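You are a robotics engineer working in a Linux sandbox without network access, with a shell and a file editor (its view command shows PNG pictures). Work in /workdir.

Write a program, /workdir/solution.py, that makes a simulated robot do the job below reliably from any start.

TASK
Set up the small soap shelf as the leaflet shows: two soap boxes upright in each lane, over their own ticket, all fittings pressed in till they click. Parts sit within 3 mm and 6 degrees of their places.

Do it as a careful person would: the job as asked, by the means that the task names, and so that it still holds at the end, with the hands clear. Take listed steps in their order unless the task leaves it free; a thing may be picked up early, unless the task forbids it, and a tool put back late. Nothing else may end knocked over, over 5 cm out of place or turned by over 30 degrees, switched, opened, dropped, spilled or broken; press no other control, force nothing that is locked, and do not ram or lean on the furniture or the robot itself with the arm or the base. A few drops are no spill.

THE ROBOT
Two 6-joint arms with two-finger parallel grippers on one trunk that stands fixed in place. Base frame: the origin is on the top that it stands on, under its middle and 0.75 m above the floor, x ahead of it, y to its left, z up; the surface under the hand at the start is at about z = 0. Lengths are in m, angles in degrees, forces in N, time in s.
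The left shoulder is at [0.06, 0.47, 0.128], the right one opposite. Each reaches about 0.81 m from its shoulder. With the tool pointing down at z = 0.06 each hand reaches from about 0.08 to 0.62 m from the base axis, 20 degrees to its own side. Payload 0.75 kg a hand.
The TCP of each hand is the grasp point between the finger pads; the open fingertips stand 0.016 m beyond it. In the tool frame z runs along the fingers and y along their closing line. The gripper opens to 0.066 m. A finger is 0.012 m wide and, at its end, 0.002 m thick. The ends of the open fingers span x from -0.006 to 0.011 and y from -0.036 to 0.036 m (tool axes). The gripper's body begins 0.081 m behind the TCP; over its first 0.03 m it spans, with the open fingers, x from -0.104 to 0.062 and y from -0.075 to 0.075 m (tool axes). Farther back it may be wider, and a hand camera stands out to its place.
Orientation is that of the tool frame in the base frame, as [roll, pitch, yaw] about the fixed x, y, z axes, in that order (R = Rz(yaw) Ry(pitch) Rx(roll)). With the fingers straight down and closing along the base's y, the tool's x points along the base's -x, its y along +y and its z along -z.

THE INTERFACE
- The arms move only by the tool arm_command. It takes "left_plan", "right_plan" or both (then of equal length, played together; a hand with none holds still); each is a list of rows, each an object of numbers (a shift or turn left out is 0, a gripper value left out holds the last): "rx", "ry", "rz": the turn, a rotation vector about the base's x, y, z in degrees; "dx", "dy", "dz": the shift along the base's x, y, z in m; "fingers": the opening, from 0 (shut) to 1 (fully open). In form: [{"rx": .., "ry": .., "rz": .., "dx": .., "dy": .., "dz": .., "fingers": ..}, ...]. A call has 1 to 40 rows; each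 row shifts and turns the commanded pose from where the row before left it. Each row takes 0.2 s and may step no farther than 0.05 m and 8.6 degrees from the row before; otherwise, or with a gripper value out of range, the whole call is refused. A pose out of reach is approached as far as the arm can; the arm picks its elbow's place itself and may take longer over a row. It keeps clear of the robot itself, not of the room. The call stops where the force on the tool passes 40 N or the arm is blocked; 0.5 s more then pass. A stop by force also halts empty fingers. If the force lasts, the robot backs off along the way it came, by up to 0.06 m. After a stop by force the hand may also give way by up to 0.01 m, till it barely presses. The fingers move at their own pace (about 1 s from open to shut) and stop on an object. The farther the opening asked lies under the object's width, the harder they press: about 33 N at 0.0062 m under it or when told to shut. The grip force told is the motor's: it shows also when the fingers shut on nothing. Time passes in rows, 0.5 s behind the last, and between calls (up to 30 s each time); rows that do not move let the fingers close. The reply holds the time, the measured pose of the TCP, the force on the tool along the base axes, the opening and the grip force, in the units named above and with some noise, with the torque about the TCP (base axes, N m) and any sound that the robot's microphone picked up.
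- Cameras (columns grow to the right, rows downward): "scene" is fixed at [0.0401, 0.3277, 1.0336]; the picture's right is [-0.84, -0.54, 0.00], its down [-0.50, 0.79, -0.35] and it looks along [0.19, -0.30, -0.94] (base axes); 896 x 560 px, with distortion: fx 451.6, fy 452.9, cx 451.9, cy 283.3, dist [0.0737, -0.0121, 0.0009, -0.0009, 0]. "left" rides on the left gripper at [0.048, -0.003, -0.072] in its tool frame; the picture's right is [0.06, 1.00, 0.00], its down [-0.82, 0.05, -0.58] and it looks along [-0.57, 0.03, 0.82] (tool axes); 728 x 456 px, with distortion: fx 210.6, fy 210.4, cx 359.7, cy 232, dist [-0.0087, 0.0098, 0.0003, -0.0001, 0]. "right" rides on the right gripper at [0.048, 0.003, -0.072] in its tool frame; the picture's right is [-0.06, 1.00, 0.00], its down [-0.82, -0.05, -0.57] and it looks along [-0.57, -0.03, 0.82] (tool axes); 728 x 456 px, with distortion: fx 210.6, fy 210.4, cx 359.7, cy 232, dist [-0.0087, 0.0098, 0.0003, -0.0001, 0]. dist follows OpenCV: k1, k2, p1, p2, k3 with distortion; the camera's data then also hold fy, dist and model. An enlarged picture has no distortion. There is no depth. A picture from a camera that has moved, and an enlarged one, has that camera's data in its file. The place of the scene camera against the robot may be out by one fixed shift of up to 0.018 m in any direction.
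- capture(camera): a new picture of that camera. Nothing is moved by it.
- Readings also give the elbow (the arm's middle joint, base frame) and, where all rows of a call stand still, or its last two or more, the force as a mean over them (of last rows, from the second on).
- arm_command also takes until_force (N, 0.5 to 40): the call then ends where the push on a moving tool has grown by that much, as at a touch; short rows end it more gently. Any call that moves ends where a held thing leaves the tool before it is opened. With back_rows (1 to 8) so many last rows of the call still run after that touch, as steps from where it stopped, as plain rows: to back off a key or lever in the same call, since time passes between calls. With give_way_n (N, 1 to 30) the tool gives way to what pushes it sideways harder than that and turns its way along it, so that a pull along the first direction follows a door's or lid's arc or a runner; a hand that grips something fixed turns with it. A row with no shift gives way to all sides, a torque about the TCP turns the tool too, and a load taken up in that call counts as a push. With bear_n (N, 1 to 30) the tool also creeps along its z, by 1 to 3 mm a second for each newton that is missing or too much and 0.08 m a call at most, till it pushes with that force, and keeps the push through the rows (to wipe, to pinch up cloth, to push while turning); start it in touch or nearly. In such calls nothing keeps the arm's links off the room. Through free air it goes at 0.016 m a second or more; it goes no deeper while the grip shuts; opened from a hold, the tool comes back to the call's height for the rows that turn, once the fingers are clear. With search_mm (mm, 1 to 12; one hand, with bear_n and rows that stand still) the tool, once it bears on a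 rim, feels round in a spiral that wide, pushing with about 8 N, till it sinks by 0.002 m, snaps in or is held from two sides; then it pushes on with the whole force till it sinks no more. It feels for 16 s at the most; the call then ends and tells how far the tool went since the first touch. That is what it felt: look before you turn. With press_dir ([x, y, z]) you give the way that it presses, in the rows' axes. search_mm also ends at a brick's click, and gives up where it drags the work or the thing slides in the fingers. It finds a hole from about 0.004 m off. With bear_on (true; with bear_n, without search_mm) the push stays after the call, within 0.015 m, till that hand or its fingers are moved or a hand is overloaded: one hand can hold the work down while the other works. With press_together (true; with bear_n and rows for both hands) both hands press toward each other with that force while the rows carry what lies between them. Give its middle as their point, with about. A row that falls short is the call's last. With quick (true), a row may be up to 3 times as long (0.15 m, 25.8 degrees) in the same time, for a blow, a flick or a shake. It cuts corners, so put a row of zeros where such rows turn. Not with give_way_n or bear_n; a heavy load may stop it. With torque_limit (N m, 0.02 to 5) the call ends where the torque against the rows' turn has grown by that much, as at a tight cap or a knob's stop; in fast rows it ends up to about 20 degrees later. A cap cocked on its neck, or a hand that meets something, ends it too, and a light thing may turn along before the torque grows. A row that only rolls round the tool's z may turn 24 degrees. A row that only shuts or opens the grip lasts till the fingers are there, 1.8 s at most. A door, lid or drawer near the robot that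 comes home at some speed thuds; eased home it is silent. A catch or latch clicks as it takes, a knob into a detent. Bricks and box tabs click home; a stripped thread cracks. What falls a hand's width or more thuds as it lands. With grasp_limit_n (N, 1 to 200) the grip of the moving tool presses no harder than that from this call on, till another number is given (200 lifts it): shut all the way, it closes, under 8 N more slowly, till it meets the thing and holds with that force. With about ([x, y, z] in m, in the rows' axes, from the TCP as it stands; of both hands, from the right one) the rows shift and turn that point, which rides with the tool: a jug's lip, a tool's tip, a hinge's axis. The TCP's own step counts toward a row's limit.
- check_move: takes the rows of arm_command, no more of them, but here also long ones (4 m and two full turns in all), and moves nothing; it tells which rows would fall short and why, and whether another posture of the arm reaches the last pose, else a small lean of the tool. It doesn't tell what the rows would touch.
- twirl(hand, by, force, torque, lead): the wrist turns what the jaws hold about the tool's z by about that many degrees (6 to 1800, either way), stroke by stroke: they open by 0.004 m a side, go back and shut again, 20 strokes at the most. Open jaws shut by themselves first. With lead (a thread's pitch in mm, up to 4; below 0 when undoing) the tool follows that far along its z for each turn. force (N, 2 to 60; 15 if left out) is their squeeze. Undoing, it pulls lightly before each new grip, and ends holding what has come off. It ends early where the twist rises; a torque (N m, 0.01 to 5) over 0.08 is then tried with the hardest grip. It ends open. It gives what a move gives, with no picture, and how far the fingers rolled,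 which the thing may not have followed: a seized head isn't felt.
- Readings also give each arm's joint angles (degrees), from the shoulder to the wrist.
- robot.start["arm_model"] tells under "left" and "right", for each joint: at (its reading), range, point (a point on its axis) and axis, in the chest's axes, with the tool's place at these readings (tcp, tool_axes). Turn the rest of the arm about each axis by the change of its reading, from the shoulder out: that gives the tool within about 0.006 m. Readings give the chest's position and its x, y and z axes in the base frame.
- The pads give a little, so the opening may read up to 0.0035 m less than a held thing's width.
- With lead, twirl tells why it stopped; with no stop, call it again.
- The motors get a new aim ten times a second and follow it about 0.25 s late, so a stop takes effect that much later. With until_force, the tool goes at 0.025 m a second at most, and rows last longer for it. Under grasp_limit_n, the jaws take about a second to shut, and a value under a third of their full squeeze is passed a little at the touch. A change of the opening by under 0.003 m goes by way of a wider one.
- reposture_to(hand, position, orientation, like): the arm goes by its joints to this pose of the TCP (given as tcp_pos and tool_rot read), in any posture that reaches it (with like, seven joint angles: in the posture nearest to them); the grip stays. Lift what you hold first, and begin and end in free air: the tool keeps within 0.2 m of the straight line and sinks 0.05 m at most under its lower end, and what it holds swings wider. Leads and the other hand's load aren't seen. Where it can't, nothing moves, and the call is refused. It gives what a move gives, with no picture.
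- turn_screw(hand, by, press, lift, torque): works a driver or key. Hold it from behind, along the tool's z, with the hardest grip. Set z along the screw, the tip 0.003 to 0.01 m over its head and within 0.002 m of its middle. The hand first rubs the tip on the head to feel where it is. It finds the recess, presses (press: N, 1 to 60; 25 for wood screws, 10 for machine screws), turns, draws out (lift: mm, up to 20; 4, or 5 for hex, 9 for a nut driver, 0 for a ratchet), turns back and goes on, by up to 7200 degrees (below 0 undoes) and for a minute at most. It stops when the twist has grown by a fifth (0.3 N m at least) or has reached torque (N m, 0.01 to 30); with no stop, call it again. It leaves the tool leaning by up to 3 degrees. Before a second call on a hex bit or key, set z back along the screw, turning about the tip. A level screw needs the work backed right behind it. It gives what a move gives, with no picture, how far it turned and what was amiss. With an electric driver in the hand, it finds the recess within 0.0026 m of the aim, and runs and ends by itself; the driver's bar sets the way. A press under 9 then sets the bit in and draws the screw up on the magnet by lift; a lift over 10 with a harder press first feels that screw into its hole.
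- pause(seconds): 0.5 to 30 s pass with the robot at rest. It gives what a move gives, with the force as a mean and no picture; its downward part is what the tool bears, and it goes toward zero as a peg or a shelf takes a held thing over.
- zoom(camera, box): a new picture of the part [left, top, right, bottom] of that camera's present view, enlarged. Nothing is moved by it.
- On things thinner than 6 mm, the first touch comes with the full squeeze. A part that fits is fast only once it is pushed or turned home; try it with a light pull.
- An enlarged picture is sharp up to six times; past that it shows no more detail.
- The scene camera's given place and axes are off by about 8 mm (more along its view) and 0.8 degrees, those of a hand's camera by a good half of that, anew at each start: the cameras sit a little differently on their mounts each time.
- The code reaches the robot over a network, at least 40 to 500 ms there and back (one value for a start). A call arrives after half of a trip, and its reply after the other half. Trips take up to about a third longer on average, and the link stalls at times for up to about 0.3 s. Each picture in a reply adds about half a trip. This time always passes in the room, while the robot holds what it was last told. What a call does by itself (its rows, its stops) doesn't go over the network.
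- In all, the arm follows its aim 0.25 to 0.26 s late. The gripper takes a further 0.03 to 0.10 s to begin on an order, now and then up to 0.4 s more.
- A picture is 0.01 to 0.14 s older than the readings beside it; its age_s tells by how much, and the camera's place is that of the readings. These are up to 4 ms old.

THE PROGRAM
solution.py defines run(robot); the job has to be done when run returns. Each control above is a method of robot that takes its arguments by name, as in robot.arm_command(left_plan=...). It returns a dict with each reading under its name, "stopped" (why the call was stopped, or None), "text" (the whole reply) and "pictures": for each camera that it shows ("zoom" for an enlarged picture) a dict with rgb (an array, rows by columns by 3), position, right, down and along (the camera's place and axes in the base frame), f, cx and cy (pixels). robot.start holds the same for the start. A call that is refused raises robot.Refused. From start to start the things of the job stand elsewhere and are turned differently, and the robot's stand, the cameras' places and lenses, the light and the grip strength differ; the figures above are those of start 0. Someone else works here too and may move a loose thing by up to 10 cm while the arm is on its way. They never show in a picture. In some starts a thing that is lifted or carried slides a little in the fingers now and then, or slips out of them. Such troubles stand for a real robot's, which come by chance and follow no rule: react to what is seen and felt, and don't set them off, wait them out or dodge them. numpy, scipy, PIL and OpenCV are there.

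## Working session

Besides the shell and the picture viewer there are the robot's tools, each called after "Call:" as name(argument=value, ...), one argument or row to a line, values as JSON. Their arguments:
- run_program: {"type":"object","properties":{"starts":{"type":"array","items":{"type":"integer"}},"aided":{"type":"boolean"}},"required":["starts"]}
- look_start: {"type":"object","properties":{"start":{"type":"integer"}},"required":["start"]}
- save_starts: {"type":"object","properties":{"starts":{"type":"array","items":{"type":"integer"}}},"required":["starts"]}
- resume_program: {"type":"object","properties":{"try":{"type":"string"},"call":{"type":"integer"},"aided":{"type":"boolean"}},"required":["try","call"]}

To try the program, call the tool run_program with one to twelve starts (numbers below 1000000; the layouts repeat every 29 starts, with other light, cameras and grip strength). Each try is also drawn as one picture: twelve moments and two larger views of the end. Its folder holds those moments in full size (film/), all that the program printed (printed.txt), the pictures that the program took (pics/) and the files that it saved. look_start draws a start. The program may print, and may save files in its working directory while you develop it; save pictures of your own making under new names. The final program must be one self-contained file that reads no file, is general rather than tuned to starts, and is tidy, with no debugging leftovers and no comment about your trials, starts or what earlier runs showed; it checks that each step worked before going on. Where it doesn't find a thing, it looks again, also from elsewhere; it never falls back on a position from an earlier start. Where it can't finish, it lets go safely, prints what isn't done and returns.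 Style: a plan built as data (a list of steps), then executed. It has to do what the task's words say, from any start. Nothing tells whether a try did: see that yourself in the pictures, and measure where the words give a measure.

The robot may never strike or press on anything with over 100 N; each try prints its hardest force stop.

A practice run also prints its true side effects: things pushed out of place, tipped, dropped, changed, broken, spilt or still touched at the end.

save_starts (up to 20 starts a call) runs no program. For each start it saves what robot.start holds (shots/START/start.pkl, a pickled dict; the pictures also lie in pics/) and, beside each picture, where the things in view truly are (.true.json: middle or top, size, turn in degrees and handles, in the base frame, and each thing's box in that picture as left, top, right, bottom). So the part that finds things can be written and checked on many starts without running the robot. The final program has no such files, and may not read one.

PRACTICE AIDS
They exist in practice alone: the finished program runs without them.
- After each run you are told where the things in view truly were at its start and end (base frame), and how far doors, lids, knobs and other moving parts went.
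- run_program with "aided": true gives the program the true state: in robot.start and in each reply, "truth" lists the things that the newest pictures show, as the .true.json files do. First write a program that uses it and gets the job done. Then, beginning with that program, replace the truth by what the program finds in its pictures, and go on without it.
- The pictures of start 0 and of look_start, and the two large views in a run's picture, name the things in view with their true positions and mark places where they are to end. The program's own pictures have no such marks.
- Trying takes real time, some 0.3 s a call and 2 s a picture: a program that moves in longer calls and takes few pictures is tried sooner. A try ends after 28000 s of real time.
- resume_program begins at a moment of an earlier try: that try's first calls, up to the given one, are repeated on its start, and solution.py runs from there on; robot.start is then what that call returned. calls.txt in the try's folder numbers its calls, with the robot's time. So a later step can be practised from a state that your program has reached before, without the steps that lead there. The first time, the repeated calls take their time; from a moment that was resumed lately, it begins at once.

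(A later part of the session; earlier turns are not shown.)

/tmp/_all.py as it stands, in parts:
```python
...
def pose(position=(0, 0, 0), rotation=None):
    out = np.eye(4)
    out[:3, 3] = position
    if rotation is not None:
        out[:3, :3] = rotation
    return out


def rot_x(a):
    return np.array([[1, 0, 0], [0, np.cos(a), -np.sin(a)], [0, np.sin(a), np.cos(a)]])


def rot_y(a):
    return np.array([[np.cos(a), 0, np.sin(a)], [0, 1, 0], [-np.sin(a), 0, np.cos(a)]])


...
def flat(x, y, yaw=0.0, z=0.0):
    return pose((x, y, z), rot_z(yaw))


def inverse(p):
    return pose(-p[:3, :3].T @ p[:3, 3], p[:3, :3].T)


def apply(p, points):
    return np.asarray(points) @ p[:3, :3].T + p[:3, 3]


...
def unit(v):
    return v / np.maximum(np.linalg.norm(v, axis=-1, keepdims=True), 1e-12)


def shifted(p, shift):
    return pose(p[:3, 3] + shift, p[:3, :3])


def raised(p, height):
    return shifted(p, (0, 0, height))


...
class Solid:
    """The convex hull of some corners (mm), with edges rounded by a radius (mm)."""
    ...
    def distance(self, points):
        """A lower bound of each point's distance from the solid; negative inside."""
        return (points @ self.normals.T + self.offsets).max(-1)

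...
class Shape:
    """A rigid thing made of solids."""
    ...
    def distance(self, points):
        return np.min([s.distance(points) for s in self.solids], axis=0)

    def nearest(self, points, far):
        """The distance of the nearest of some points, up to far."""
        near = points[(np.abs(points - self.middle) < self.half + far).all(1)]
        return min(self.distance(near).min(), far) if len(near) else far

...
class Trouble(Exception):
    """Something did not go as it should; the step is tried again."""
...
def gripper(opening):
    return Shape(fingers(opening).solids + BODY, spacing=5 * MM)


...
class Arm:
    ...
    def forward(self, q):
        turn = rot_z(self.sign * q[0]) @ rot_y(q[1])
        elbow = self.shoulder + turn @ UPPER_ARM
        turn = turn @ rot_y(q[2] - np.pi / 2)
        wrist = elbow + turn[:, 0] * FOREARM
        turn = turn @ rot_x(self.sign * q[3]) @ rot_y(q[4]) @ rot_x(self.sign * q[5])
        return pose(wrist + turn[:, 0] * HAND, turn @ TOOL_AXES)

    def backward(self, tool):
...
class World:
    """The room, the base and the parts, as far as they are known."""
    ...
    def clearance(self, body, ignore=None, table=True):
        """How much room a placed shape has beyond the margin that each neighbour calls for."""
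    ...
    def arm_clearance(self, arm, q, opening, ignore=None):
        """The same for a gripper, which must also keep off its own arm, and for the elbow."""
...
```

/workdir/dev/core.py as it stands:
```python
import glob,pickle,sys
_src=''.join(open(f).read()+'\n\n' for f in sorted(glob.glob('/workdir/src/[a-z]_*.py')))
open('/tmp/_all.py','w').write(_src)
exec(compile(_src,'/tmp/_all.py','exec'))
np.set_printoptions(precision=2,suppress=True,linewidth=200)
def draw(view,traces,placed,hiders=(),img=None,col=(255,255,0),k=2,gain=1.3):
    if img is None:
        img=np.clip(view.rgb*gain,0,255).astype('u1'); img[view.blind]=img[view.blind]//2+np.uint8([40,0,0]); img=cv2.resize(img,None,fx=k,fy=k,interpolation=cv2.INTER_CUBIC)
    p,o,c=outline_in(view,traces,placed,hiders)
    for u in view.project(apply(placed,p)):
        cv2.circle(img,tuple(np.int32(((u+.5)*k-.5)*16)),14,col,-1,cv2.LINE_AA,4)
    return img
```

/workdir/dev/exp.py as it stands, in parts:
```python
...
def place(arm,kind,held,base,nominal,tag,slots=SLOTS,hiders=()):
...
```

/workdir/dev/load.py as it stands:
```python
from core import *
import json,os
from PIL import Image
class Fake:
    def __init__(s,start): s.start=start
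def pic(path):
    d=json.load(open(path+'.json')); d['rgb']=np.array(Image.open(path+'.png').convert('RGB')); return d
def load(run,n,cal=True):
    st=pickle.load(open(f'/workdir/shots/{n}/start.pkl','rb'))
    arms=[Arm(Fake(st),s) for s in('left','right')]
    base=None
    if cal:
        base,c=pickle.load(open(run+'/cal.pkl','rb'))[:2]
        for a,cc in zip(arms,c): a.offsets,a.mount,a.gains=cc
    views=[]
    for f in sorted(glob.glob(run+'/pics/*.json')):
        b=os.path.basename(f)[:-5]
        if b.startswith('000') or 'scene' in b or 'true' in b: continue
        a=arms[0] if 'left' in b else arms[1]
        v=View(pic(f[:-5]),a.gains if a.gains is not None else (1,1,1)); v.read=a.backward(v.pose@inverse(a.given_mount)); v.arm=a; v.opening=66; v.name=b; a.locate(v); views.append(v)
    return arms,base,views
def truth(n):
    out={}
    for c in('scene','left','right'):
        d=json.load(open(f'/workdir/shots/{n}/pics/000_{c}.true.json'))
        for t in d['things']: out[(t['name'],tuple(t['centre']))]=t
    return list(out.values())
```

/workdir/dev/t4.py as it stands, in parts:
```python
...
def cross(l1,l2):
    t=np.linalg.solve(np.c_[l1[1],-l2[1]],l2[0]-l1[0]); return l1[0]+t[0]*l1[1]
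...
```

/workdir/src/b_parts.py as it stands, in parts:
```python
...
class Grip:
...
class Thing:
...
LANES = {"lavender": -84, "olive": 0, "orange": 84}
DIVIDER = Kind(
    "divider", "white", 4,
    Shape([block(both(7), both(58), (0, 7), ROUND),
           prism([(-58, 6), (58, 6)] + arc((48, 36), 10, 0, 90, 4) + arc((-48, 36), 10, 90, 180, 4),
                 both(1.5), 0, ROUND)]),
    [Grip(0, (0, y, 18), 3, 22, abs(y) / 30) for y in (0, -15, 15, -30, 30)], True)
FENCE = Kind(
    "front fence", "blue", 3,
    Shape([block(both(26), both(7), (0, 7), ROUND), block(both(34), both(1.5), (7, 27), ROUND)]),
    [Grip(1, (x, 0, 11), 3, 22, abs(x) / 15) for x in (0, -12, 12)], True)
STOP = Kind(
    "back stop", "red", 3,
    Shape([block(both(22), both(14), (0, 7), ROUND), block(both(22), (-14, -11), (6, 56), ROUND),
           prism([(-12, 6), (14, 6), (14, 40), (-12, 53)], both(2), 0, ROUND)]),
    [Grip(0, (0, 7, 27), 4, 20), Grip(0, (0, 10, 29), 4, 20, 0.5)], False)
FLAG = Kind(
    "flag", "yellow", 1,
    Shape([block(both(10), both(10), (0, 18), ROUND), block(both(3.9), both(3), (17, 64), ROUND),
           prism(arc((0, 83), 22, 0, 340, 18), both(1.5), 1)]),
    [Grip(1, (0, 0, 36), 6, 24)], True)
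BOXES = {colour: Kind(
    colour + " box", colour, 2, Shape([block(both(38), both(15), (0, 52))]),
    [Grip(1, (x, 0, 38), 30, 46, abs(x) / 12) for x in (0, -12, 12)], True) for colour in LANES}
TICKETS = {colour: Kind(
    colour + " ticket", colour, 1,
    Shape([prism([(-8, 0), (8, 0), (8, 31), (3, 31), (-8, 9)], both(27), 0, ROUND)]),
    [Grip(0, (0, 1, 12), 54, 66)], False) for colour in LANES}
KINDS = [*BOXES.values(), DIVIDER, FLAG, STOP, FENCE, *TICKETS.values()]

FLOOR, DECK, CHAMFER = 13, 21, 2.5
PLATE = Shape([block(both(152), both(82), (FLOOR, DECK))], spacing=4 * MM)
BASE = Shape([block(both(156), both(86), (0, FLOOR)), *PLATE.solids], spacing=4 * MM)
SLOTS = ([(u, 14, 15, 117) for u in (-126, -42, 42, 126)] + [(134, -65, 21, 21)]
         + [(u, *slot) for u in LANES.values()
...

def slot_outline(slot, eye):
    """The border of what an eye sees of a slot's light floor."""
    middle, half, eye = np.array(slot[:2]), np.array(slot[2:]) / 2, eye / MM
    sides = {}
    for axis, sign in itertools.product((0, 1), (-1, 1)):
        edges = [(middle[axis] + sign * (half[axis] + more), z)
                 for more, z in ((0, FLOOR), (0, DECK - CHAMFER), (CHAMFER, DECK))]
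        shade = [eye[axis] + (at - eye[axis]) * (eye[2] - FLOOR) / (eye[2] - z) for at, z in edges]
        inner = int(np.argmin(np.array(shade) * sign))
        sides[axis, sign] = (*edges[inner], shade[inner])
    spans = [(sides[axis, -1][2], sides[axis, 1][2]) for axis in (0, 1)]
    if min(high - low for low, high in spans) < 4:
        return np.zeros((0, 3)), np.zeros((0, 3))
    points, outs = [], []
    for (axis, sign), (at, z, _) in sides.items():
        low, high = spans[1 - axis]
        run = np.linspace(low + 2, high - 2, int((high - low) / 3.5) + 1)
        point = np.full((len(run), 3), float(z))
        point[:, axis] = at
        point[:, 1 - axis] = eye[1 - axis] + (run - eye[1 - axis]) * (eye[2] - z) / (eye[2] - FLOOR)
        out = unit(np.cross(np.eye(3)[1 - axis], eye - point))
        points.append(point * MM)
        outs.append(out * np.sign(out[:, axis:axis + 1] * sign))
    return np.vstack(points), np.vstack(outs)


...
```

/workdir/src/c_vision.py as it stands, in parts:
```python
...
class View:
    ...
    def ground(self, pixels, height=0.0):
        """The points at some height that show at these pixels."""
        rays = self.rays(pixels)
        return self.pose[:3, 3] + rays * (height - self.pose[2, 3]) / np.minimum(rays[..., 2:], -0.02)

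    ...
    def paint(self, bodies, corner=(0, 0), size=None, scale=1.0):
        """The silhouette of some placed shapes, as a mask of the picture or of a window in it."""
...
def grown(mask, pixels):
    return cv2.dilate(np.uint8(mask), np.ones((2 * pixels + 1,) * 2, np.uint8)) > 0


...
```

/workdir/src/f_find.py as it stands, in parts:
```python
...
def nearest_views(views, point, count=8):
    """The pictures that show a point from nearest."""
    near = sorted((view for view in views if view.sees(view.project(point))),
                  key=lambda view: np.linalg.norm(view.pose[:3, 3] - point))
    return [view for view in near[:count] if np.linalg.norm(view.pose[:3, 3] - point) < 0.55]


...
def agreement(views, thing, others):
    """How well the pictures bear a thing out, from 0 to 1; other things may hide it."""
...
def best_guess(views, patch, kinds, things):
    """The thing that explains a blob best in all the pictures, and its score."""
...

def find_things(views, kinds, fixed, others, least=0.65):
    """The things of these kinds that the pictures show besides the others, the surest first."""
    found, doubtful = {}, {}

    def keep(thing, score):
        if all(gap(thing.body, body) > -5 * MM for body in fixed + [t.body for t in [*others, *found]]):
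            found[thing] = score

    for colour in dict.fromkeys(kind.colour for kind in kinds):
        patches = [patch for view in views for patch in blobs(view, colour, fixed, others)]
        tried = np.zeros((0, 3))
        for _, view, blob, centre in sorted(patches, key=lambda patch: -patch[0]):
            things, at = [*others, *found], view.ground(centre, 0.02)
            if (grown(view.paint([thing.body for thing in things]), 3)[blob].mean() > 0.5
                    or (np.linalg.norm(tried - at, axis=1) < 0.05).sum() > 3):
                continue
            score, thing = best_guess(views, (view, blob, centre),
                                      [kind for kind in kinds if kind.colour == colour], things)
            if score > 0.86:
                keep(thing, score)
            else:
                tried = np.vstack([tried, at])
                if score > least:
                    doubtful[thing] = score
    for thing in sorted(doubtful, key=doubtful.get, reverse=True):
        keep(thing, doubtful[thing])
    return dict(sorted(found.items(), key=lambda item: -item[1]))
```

```bash
cd /workdir; python3 - <<'E'
s=open('src/f_find.py').read()
s=s.replace('''            things, at = [*others, *found], view.ground(centre, 0.02)
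            if (grown(view.paint([thing.body for thing in things]), 3)[blob].mean() > 0.5
                    or (np.linalg.norm(tried - at, axis=1) < 0.05).sum() > 3):
                continue
            score, thing = best_guess(views, (view, blob, centre),
                                      [kind for kind in kinds if kind.colour == colour], things)
''','''            things, at = [*others, *found], view.ground(centre, 0.02)
            if not any(kind.colour == colour for kind in wanting(kinds, things)):
                break
            if (grown(view.paint([thing.body for thing in things]), 3)[blob].mean() > 0.5
                    or (np.linalg.norm(tried - at, axis=1) < 0.05).sum() > 3):
                continue
            score, thing = best_guess(views, (view, blob, centre),
                                      [kind for kind in KINDS if kind.colour == colour], things)
''')
s=s.replace('''        keep(thing, doubtful[thing])
''','''        if agreement(nearest_views(views, thing.middle), thing, [*others, *found]) > least:
            keep(thing, doubtful[thing])
''')
s=s.replace('''        if all(gap(thing.body, body) > -5 * MM for body in fixed + [t.body for t in [*others, *found]]):
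            found[thing] = score
''','''        things = [*others, *found]
        if thing.kind in wanting(kinds, things) and all(
                gap(thing.body, body) > -5 * MM for body in fixed + [other.body for other in things]):
            found[thing] = score
''')
s=s.replace('''def find_things(''','''def wanting(kinds, things):
    return [kind for kind in kinds if sum(thing.kind is kind for thing in things) < kind.count]


def find_things(''')
open('src/f_find.py','w').write(s)
s=open('src/b_parts.py').read()
s=s.replace('''FLOOR, DECK, CHAMFER = 13, 21, 2.5''','''FLOOR, SEAT, DECK, CHAMFER = 13, 14, 21, 2.5''')
i=s.index('SLOTS = ('); j=s.index('def slot_outline')
s=s[:i]+'''

# ---------------------------------------------------------------- the plan, as the leaflet shows it

@dataclass(frozen=True, eq=False)
class Step:
    kind: Kind
    place: tuple            # of the part in the base's frame
    slot: tuple             # width and length of the slot that it clicks into, if any
    way: list               # poses that lead it there, in the frame of that place
    release: float = None   # how wide the fingers open, if not as wide as they came

    @property
    def seat(self):
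        return pose(np.array(self.place) * MM)

    def __str__(self):
        return f"the {self.kind.name} at {self.place[0]}, {self.place[1]} mm on the base"


def way(*stops):
    return [pose(np.array((0, back, up)) * MM) for back, up in stops]


# There is no room for a finger between two boxes: the rear one goes in leaning back on its heel.
ON_HEEL = pose((0, 15 * MM, 0), rot_x(-12 * DEG)) @ pose((0, -15 * MM, 0))
FROM_ABOVE = way((0, 52), (0, 20), (0, 11), (0, 0))
FROM_BEHIND = way((9, 66), (8, 22), (1, 10.5), (0, 0))
INTO_LANE = way((3, 60), (2, 44), (1.5, 28), (0.5, 10), (0, 0))
LEANING = [ON_HEEL @ stop for stop in way((0, 62), (0, 46), (0, 28), (0, 10), (0, 0))]

PLAN = [
    *(Step(DIVIDER, (u, 14, SEAT), (15, 117), FROM_ABOVE) for u in (-126, -42, 42, 126)),
    *(Step(FENCE, (u, -36, SEAT), (53, 15), FROM_ABOVE) for u in LANES.values()),
    *(Step(BOXES[colour], (u, -18, DECK), None, INTO_LANE, 38) for colour, u in LANES.items()),
    *(Step(BOXES[colour], (u, 13.5, DECK), None, LEANING, 34) for colour, u in LANES.items()),
    *(Step(STOP, (u, 44.4, SEAT), (45, 29), FROM_BEHIND, 14) for u in LANES.values()),
    *(Step(TICKETS[colour], (u, -64.7, SEAT), (55, 16.2), FROM_ABOVE) for colour, u in LANES.items()),
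    Step(FLAG, (134, -65, SEAT), (21, 21), FROM_ABOVE, 16),
]
SLOTS = [step.place[:2] + step.slot for step in PLAN if step.slot]


'''+s[j:]
s=s.replace("def slot_outline(slot, eye):","# ---------------------------------------------------------------- how the base looks\n\ndef slot_outline(slot, eye):")
open('src/b_parts.py','w').write(s)
E
cat > src/h_plan.py <<'E'
# ---------------------------------------------------------------- choosing how to move a part

CARRY = 0.12                # height of the fingertips, and of what they hold, on the way
TILTS = np.arange(-90, 91, 10)


@dataclass(frozen=True, eq=False)
class Hold:
    grip: Grip
    tool: np.ndarray        # the tool's pose in the part's frame
    cost: float


@dataclass
class Move:
    arm: Arm
    thing: Thing
    hold: Hold
    way: list               # the part's poses from above its goal down to it
    step: Step = None       # what it completes; none for a stop on the table


@functools.lru_cache(None)
def holds(kind):
    """All the ways to hold a part with nothing but the pads touching it."""
    found = []
    for grip, sign, tilt in itertools.product(kind.grips, (1, -1), TILTS):
        closing = np.eye(3)[grip.axis] * sign
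        axes = np.c_[np.cross(closing, (0, 0, -1)), closing, (0, 0, -1)] @ rot_y(tilt * DEG)
        tool = pose(np.array(grip.tips) * MM - axes @ TIPS, axes)
        if gap((gripper(grip.width + 4), tool), (kind.shape, np.eye(4))) > 0.9 * MM:
            found.append(Hold(grip, tool, grip.cost))
    return found


def way_down(kind, placed):
    """The poses of a part on its way down to the table."""
    top = np.ptp(apply(placed, kind.shape.corners)[:, 2])
    return [raised(placed, height) for height in (max(top - 8 * MM, 40 * MM), 20 * MM, 8 * MM, 0)]


def hover(thing, hold):
    """The tool's pose with the fingertips a little higher than the thing."""
    tool = thing.pose @ hold.tool
    top = apply(thing.pose, thing.kind.shape.corners)[:, 2].max()
    return raised(tool, max(top + 18 * MM - apply(tool, TIPS)[2], 45 * MM))


def strain(arm, tool):
    """How awkward a pose is for an arm; infinite out of reach."""
    slant = math.degrees(math.acos(min(-tool[2, 2], 1)))
    if slant > 62:
        return np.inf
    q = arm.backward(tool)
    spare = arm.spare(q) / DEG
    if spare < 1.5:
        return np.inf
    return (slant / 32) ** 2 + max(1 - spare / 14, 0) ** 2 * 2 + (q[5] / np.pi) ** 2 * 0.3


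def squeeze(world, arm, tools, opening, ignore):
    """How cramped some poses are; infinite where one of them touches."""
    least = 8 * MM
    for tool in tools:
        least = min(least, world.arm_clearance(arm, arm.backward(tool), opening, ignore))
        if least < 0:
            return np.inf
    return (1 - least / (8 * MM)) ** 2 * 2


class Option:
    """A hold at one end of a move. Whether it has room is worked out only when asked."""

    def __init__(self, world, arm, thing, hold, way, opening):
        self.world, self.arm, self.thing, self.hold = world, arm, thing, hold
        self.way, self.opening = way, opening
        self.strain = strain(arm, way[-1] @ hold.tool)
        if self.strain < np.inf:
            self.strain = max(self.strain, strain(arm, way[0] @ hold.tool)) + hold.cost / 2

    @functools.cached_property
    def cost(self):
        tools = [stop @ self.hold.tool for stop in self.way[::-1]]
        return self.strain + squeeze(self.world, self.arm, tools, self.opening, self.thing)


def take_options(world, arms, thing, placed):
    there = Thing(thing.kind, placed)
    options = (Option(world, arm, thing, hold,
                      [hover(there, hold) @ inverse(hold.tool), raised(placed, 20 * MM), placed],
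                      hold.grip.opening) for arm in arms for hold in holds(thing.kind)
               if (placed @ hold.tool)[2, 2] < -0.4)
    return [option for option in options if option.strain < np.inf]


def seat_options(world, arms, thing, step):
    turns = [np.eye(4)] + [flat(0, 0, np.pi)] * thing.kind.two_faced
    options = (Option(world, arm, thing, hold, [world.base @ step.seat @ stop @ turn for stop in step.way],
                      step.release or hold.grip.opening)
               for arm in arms for hold in holds(thing.kind) for turn in turns)
    return [option for option in options if option.strain < np.inf]


def pairs(takes, puts):
    """The moves that use one arm and one hold at both ends."""
    by_hold = {}
    for put in puts:
        by_hold.setdefault((put.arm, put.hold), []).append(put)
    return [(take, put) for take in takes for put in by_hold.get((take.arm, take.hold), ())]


def cheapest(chains, limit=np.inf):
    """The chain of options that costs least, with its cost."""
    best = (limit, None)
    for bound, chain in sorted(((sum(o.strain for o in chain), chain) for chain in chains),
                               key=lambda item: item[0]):
        if bound >= best[0]:
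            break
        for option in chain:
            bound += option.cost - option.strain
            if bound >= best[0]:
                break
        else:
            best = (bound, chain)
    return best


def free_places(world, thing):
    """Where on the bare table a thing could stand with room round it."""
    spots = CELLS[::8, ::8][cv2.erode(np.uint8(world.bare), np.ones((3, 3)))[::8, ::8] > 0]
    spots = spots[(spots[:, 0] > 0.08) & (spots[:, 0] < 0.6) & (abs(spots[:, 1]) < 0.4)]
    room = np.full(len(spots), 0.1)
    for shape, placed in world.fixed + [other.body for other in world.things if other is not thing]:
        room = np.minimum(room, shape.distance(apply(inverse(placed), spots + (0, 0, CELL))))
    yaws = np.arange(0, 180 if thing.kind.two_faced else 360, 30) * DEG
    return [flat(x, y, yaw) for x, y, _ in spots[room > 0.032] for yaw in yaws]


def relay(world, arms, thing, takes, puts, limit):
    """The cheapest pair of moves by way of a stop on the table."""
    takes = sorted((take for take in takes if take.cost < limit), key=lambda take: take.cost)[:14]
    puts = [put for arm in arms for put in sorted(
        (put for put in puts if put.arm is arm and put.cost < limit), key=lambda put: put.cost)[:4]]
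    ranked = []
    for placed in free_places(world, thing):
        first = min((take.cost + strain(take.arm, placed @ take.hold.tool) for take in takes), default=np.inf)
        if first < limit:
            second = min((put.cost + strain(put.arm, placed @ put.hold.tool) for put in puts), default=np.inf)
            ranked.append((first + second, placed))
    best = (limit, None)
    for bound, placed in sorted(ranked, key=lambda item: item[0]):
        if bound >= best[0] - 0.3:
            break
        if world.clearance((thing.kind.shape, raised(placed, MM)), thing, table=False) < 12 * MM:
            continue
        down = way_down(thing.kind, placed)
        first, chain = cheapest(pairs(takes, [
            Option(world, take.arm, thing, take.hold, down, take.opening) for take in takes]), best[0])
        if chain:
            second, rest = cheapest(pairs(take_options(world, arms, thing, placed), puts), best[0] - first)
            if rest:
                best = (first + second, chain)
    return best


def next_move(world, arms, step):
    """The best move towards a step: straight to its place, or first to a stop on the table."""
    loose = [thing for thing in world.things if thing.kind is step.kind and not thing.fitted]
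    options = [(thing, take_options(world, arms, thing, thing.pose), seat_options(world, arms, thing, step))
               for thing in loose]
    cost, chain = cheapest([pair for _, takes, puts in options for pair in pairs(takes, puts)])
    final = step
    for thing, takes, puts in options:
        if cost > 4:
            longer, first = relay(world, arms, thing, takes, puts, min(cost - 2, 20))
            if first:
                cost, chain, final = longer + 2, first, None
    if not chain:
        raise Trouble(f"no {step.kind.name} can be brought to its place")
    take, put = chain
    return Move(take.arm, take.thing, take.hold, put.way, final)


def aloft(world, arm, tool, opening, load=None):
    """The posture at carrying height over a pose, nearer to the shoulder if need be."""
    lowest = apply(tool, TIPS)[2] if load is None else apply(tool @ load[1], load[0].corners)[:, 2].min()
    inward = unit((arm.shoulder - tool[:3, 3]) * (1, 1, 0))
    for pull in np.arange(0, 0.12, 0.01):
        q = arm.backward(shifted(tool, inward * pull + (0, 0, max(CARRY - lowest, 0))))
        if arm.spare(q) > DEG:
            return q
    raise Trouble(f"no room for the {arm.side} arm above its work")


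def route(world, arm, start, goal, opening, load=None, ignore=None):
    """Postures that lead from one to another clear of everything, as directly as can be."""
    def room(path):
        least = 0.02
        for a, b in zip(path, path[1:]):
            for q in np.linspace(a, b, int(np.abs((b - a) * (2, 2, 2, 1, 1, 0.5)).max() / (6 * DEG)) + 2)[1:-1]:
                least = min(least, world.arm_clearance(arm, q, opening, ignore))
                if load is not None:
                    least = min(least, world.clearance((load[0], arm.forward(q) @ load[1]), ignore))
        return least

    def drawn_in(q):
        return np.r_[q[0], PARKED[1:5], q[5]]

    middle = (start + goal) / 2
    paths = [[start, goal], [start, arm.backward(raised(arm.forward(middle), 0.04)), goal],
             [start, drawn_in(middle), goal], [start, drawn_in(start), drawn_in(goal), goal]]
    rooms = []
    for path in paths:
        rooms.append(room(path) if min(map(arm.spare, path[1:-1]), default=1) > 0 else -1)
        if rooms[-1] > 8 * MM:
            break
    if max(rooms) < -4 * MM:
        raise Trouble(f"no free way for the {arm.side} arm")
    return paths[int(np.argmax(rooms))][1:]
E
cat > dev/t11.py <<'E'
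from load import *
import time
KIND={k.name:k for k in KINDS}
def world_of(run,base):
    th,room_c,clutter,bare=pickle.load(open(run+'/world.pkl','rb'))
    W=World(); W.base=base; W.things=[Thing(KIND[k],p) for k,p in th]; W.room=Shape([Solid(c/MM) for c in room_c],12*MM); W.clutter=clutter; W.bare=bare
    return W
def slant(T): return round(np.degrees(np.arccos(min(1,-T[2,2]))))
if __name__=='__main__':
  for k in KINDS[2:7]+[KINDS[-1]]: print(k.name,[(g.tips,sorted(set(round(np.degrees(np.arctan2(h.tool[1-g.axis,2],-h.tool[2,2]))) for h in holds(k) if h.grip is g))) for g in k.grips[:2]])
  for run in sys.argv[1:]:
    n=int(run.split('start')[1]); run='/workdir/runs/'+run; arms,base,views=load(run,n); W=world_of(run,base); out=[]; t0=time.process_time()
    for step in PLAN:
        for k in range(3):
            t=time.process_time()
            try: m=next_move(W,arms,step)
            except Trouble as e: out.append('FAIL '+str(e)); break
            T0=m.thing.pose@m.hold.tool; T1=m.way[-1]@m.hold.tool; load_=(m.thing.kind.shape,inverse(m.hold.tool))
            r=route(W,m.arm,aloft(W,m.arm,T0,10,load_),aloft(W,m.arm,m.way[0]@m.hold.tool,10,load_),m.hold.grip.width,load_,m.thing)
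            out.append(f"{step.kind.name[:3]}{'' if m.step else '~'} {m.arm.side[0]} t{slant(T0)}/{slant(T1)} s{m.arm.spare(m.arm.backward(T0))/DEG:.0f}/{m.arm.spare(m.arm.backward(T1))/DEG:.0f} c{W.arm_clearance(m.arm,m.arm.backward(T0),m.hold.grip.opening,m.thing)/MM:.0f}/{W.arm_clearance(m.arm,m.arm.backward(T1),step.release or m.hold.grip.opening,m.thing)/MM:.0f} r{len(r)} {time.process_time()-t:.0f}s")
            m.thing.pose=m.way[-1]
            if m.step: m.thing.fitted=True; m.thing.pose=base@step.seat; break
    print(n,round(time.process_time()-t0),' | '.join(out))
E
cd dev; python3 t11.py 010_start0 010_start9 010_start16 & python3 t11.py 010_start17 010_start2 | tail -2; wait
```

```text
orange box [((0, 0, 38), [-90, -80, -70, -60, -50, -40, -30, -20, -10, 0, 10, 20, 30, 40, 50, 60, 70, 80, 90]), ((-12, 0, 38), [-90, -80, -70, -60, -50, -40, -30, -20, -10, 0, 10, 20, 30, 40, 50, 60, 70, 80, 90])]
divider [((0, 0, 18), [-80, -70, -60, -50, -40, -30, -20, -10, 0, 10, 20, 30, 40, 50, 60, 70, 80]), ((0, -15, 18), [-80, -70, -60, -50, -40, -30, -20, -10, 0, 10, 20, 30, 40, 50, 60, 70, 80])]
flag [((0, 0, 36), [-90, -80, -70, -60, -50, -40, -30, -20, -10, 0, 10, 20, 30, 40, 50, 60, 70, 80, 90])]
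back stop [((0, 7, 27), [-90, -80, -70, -60, -50, -40, -30, -20, -10, 0]), ((0, 10, 29), [-90, -80, -70, -60, -50, -40, -30, -20, -10, 0, 10])]
front fence [((0, 0, 11), [-30, -20, -10, 0, 10, 20, 30]), ((-12, 0, 11), [-30, -20, -10, 0, 10, 20, 30])]
orange ticket [((0, 1, 12), [-90, -80, -70, -60, -50, -40, -30, -20, -10, 0, 10, 20, 30, 40, 50, 60, 70, 80, 90])]
17 25 div l t10/10 s42/29 c6/9 r1 1s | div l t10/10 s33/30 c6/2 r3 2s | div l t20/20 s14/18 c8/8 r2 1s | div~ l t10/10 s33/49 c4/15 r2 4s | div r t20/20 s22/33 c10/3 r2 1s | fro l t10/10 s22/31 c8/2 r1 1s | fro l t10/10 s14/15 c8/2 r1 1s | fro l t10/10 s19/14 c6/2 r1 1s | lav~ r t10/10 s44/33 c6/20 r1 3s | lav l t10/10 s24/31 c20/5 r1 1s | oli~ r t0/0 s28/40 c19/18 r1 2s | oli l t0/0 s33/24 c20/6 r1 0s | ora r t0/0 s45/22 c13/7 r3 1s | lav~ r t20/20 s37/36 c4/20 r2 2s | lav l t10/16 s23/28 c20/3 r1 1s | oli~ r t0/0 s40/24 c13/20 r1 2s | oli l t20/23 s31/22 c20/2 r1 1s | ora r t20/23 s26/23 c5/2 r1 1s | bac l t0/0 s44/24 c10/5 r2 0s | FAIL no back stop can be brought to its place | FAIL no back stop can be brought to its place | lav l t20/20 s14/34 c8/0 r2 0s | oli r t20/20 s41/17 c7/2 r1 1s | ora l t20/20 s20/18 c8/2 r2 1s | fla r t10/10 s26/22 c5/7 r1 0s
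2 11 div l t0/0 s25/32 c10/10 r2 1s | div l t10/10 s27/28 c13/9 r1 0s | div l t20/20 s26/19 c7/8 r1 0s | div l t20/20 s50/16 c5/8 r2 0s | fro l t0/0 s19/43 c9/3 r2 0s | fro l t10/10 s15/44 c8/2 r2 1s | fro l t10/10 s23/43 c3/2 r2 1s | lav r t20/20 s35/18 c14/7 r1 0s | oli r t10/10 s34/27 c15/10 r1 0s | ora r t10/10 s35/27 c7/10 r1 1s | lav~ r t20/20 s15/14 c10/17 r1 2s | lav r t0/12 s35/19 c9/3 r2 1s | oli r t10/16 s22/29 c6/2 r1 1s | ora r t20/23 s29/35 c6/2 r2 1s | bac l t0/0 s25/27 c15/8 r2 0s | bac l t0/0 s32/29 c7/8 r2 0s | FAIL no back stop can be brought to its place | lav l t0/0 s41/43 c10/4 r2 0s | oli r t10/10 s23/17 c4/2 r2 0s | ora l t10/10 s27/29 c9/2 r2 0s | fla r t10/10 s35/23 c3/5 r1 0sTraceback (most recent call last):
  File "/workdir/dev/t11.py", line 19, in <module>
    r=route(W,m.arm,aloft(W,m.arm,T0,10,load_),aloft(W,m.arm,m.way[0]@m.hold.tool,10,load_),m.hold.grip.width,load_,m.thing)
  File "/tmp/_all.py", line 1394, in route
    raise Trouble(f"no free way for the {arm.side} arm")
core.Trouble: no free way for the left arm
```

```bash
cd /workdir; python3 - <<'E'
s=open('src/h_plan.py').read()
s=s.replace("TILTS = np.arange(-90, 91, 10)","TILTS = np.r_[-90:-20:10, -20:20:5, 20:91:10]")
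open('src/h_plan.py','w').write(s)
s=open('src/b_parts.py').read()
s=s.replace("[Grip(0, (0, 7, 27), 4, 20), Grip(0, (0, 10, 29), 4, 20, 0.5)]","[Grip(0, (0, 6, 29), 4, 20), Grip(0, (0, 9, 35), 4, 20, 0.5)]")
open('src/b_parts.py','w').write(s)
E
cd dev; cat > t12.py <<'E'
from t11 import *
def why(W,arm,q,op,ign=None):
    tool=arm.forward(q); body=(gripper(op),tool); o=[]
    for n,b in list(zip(('room','stand','base'),W.fixed))+[(t.kind.name,t.body) for t in W.things if t is not ign]:
        g=gap(body,b)
        if g<.012: o.append((n,round(g/MM)))
    elbow=arm.elbow(q); wrist = tool[:3, 3] - tool[:3, 2] * HAND
    l1=np.linspace(arm.shoulder, elbow, 10); l2=np.linspace(elbow, wrist + unit(elbow - wrist) * 0.09, 8)
    for n,g in(('upper',gripper(op).nearest(apply(inverse(tool),l1),.1)-.025),('fore',gripper(op).nearest(apply(inverse(tool),l2),.1)-.025),('elbow',W.room.nearest(np.r_[l1,l2],.1)-.04),('clutter',gripper(op).nearest(apply(inverse(tool),W.clutter),.1)-.006)):
        if g<.008: o.append((n,round(g/MM)))
    return o
if __name__=='__main__':
  for n in (0,2,17):
    run=f'/workdir/runs/010_start{n}'; arms,base,views=load(run,n); W=world_of(run,base)
    for step in PLAN[:16]:
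        for k in range(3):
            try: m=next_move(W,arms,step)
            except Trouble as e:
                print(n,step,e); th=[t for t in W.things if t.kind is step.kind and not t.fitted][0]
                for o in sorted(seat_options(W,arms,th,step),key=lambda o:o.strain)[:8]: print(o.arm.side,round(o.strain,1),o.cost,slant(o.way[-1]@o.hold.tool),why(W,o.arm,o.arm.backward(o.way[-1]@o.hold.tool),o.opening,th))
                break
            T0=m.thing.pose@m.hold.tool; load_=(m.thing.kind.shape,inverse(m.hold.tool)); a,b=aloft(W,m.arm,T0,10,load_),aloft(W,m.arm,m.way[0]@m.hold.tool,10,load_)
            try: route(W,m.arm,a,b,m.hold.grip.width,load_,m.thing)
            except Trouble: print(n,step,'route',a/DEG,b/DEG,[why(W,m.arm,q,3,m.thing) for q in np.linspace(a,b,8)])
            if step.kind is STOP: print(n,step,m.step is not None,m.arm.side,slant(m.way[-1]@m.hold.tool),m.arm.spare(m.arm.backward(m.way[-1]@m.hold.tool))/DEG)
            m.thing.pose=m.way[-1]
            if m.step: m.thing.fitted=True; m.thing.pose=base@step.seat; break
E
python3 t12.py
```

```text
0 the back stop at -84, 44.4 mm on the base route [ 76.85 -33.12 132.15  -0.    80.97 -79.15] [50.76 37.96 45.    0.   97.04 50.45] [[('elbow', -21)], [], [('fore', 4)], [], [], [], [], [('fore', 6)]]
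0 the back stop at -84, 44.4 mm on the base True left 0 27.98640577809108
0 the back stop at 0, 44.4 mm on the base False left 5 20.70375740843855
0 the back stop at 0, 44.4 mm on the base True right 5 23.951413606339443
0 the back stop at 84, 44.4 mm on the base False left 50 13.541900857779513
0 the back stop at 84, 44.4 mm on the base True right 5 38.14788393929359
2 the back stop at -84, 44.4 mm on the base True left 0 27.453585355784398
2 the back stop at 0, 44.4 mm on the base True left 0 29.618934025286038
2 the back stop at 84, 44.4 mm on the base False left 10 16.927385313197775
2 the back stop at 84, 44.4 mm on the base True left 0 28.77223397130243
17 the back stop at -84, 44.4 mm on the base True left 0 24.625405591447876
17 the back stop at 0, 44.4 mm on the base no back stop can be brought to its place
17 the back stop at 84, 44.4 mm on the base no back stop can be brought to its place
```

```bash
cd /workdir; python3 - <<'E'
s=open('src/h_plan.py').read()
s=s.replace('''    """The posture at carrying height over a pose, nearer to the shoulder if need be."""''','''    """The posture at carrying height over a pose, nearer to the shoulder or farther if need be."""''')
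s=s.replace('''    for pull in np.arange(0, 0.12, 0.01):
        q = arm.backward(shifted(tool, inward * pull + (0, 0, max(CARRY - lowest, 0))))
        if arm.spare(q) > DEG:
''','''    for pull in sorted(np.arange(-0.12, 0.121, 0.01), key=abs):
        q = arm.backward(shifted(tool, inward * pull + (0, 0, max(CARRY - lowest, 0))))
        if arm.spare(q) > DEG and world.arm_clearance(arm, q, opening, ignore) > 0:
''').replace("def aloft(world, arm, tool, opening, load=None):","def aloft(world, arm, tool, opening, load=None, ignore=None):")
open('src/h_plan.py','w').write(s)
s=open('src/g_world.py').read()
s=s.replace("unit(elbow - wrist) * 0.09","unit(elbow - wrist) * 0.105")
open('src/g_world.py','w').write(s)
E
cd dev; sed -i 's/\* 0.09, 8/* 0.105, 8/' t12.py; python3 - <<'E'
from t12 import *
print([(g.tips,sorted(set(round(np.degrees(np.arctan2(h.tool[1,2],-h.tool[2,2]))) for h in holds(STOP) if h.grip is g))) for g in STOP.grips])
run='/workdir/runs/010_start17'; arms,base,views=load(run,17); W=world_of(run,base)
st=pickle.load(open('/workdir/shots/17/start.pkl','rb')); print([(j['range']) for j in st['arm_model']['left']['joints']] if 'joints' in st['arm_model']['left'] else st['arm_model']['left'])
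for step in PLAN[14:16]:
  for h in holds(STOP):
    t=round(np.degrees(np.arctan2(h.tool[1,2],-h.tool[2,2])))
    if t>=10:
      print(step.place,h.grip.tips,t,[(a.backward(base@step.seat@w@h.tool)[[1,2,4,5]]/DEG).round() for a in arms for w in (step.way[0],step.way[-1])])
E
```

```text
[((0, 6, 29), [-90, -80, -70, -60, -50, -40, -30, -20, -15, -10, -5, 0, 5]), ((0, 9, 35), [-90, -80, -70, -60, -50, -40, -30, -20, -15, -10, -5, 0, 5, 10, 15])]
{'at': [42.52, 15.13, 0.0, 72.31, -0.02, 93.21, 42.41], 'range': [[-175.0, 175.0], [-104.0, 70.0], [0.0, 0.0], [2.0, 178.0], [-175.0, 175.0], [-105.0, 126.0], [-175.0, 175.0]], 'point': [[0.06, 0.47, -0.048], [0.06, 0.47, 0.0], [0.06, 0.47, 0.0], [0.1601, 0.3782, 0.2741], [0.3073, 0.2432, 0.283], [0.381, 0.1756, 0.2875], [0.3801, 0.1765, 0.1827]], 'axis': [[0.0, 0.0, -1.0], [0.6759, 0.737, 0.0], [0.0, 0.0, 0.0], [0.6759, 0.737, 0.0], [-0.7363, 0.6752, -0.0446], [0.6759, 0.737, 0.0004], [0.0081, -0.0079, 0.9999]], 'slides': [False, False, False, False, False, False, False], 'tcp': [0.3794, 0.1772, 0.0878], 'tool_axes': [[-1.0, 0.0011, 0.0073], [0.0012, 1.0, 0.0079], [-0.0073, 0.0079, -0.9999]]}
(0, 44.4, 14) (0, 9, 35) 10 [array([  58.,   15.,  100., -134.]), array([  49.,   44.,   80., -130.]), array([  62.,   11.,  101., -129.]), array([  67.,   11.,   96., -127.])]
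(0, 44.4, 14) (0, 9, 35) 15 [array([50., 30., 90., 48.]), array([47., 49., 75., 52.]), array([62., 11., 98., 51.]), array([67., 11., 93., 53.])]
(0, 44.4, 14) (0, 9, 35) 10 [array([ 60.,  11., 102.,  45.]), array([51., 40., 82., 49.]), array([ 62.,  11., 101.,  51.]), array([67., 11., 96., 52.])]
(84, 44.4, 14) (0, 9, 35) 10 [array([  61.,   11.,  101., -129.]), array([  67.,   11.,   96., -127.]), array([  60.,   11.,  102., -134.]), array([  51.,   40.,   82., -131.])]
(84, 44.4, 14) (0, 9, 35) 15 [array([61., 11., 98., 51.]), array([67., 11., 93., 53.]), array([54., 22., 94., 47.]), array([49., 45., 76., 52.])]
(84, 44.4, 14) (0, 9, 35) 10 [array([ 61.,  11., 101.,  51.]), array([67., 11., 96., 52.]), array([ 60.,  11., 102.,  46.]), array([54., 36., 84., 49.])]
```

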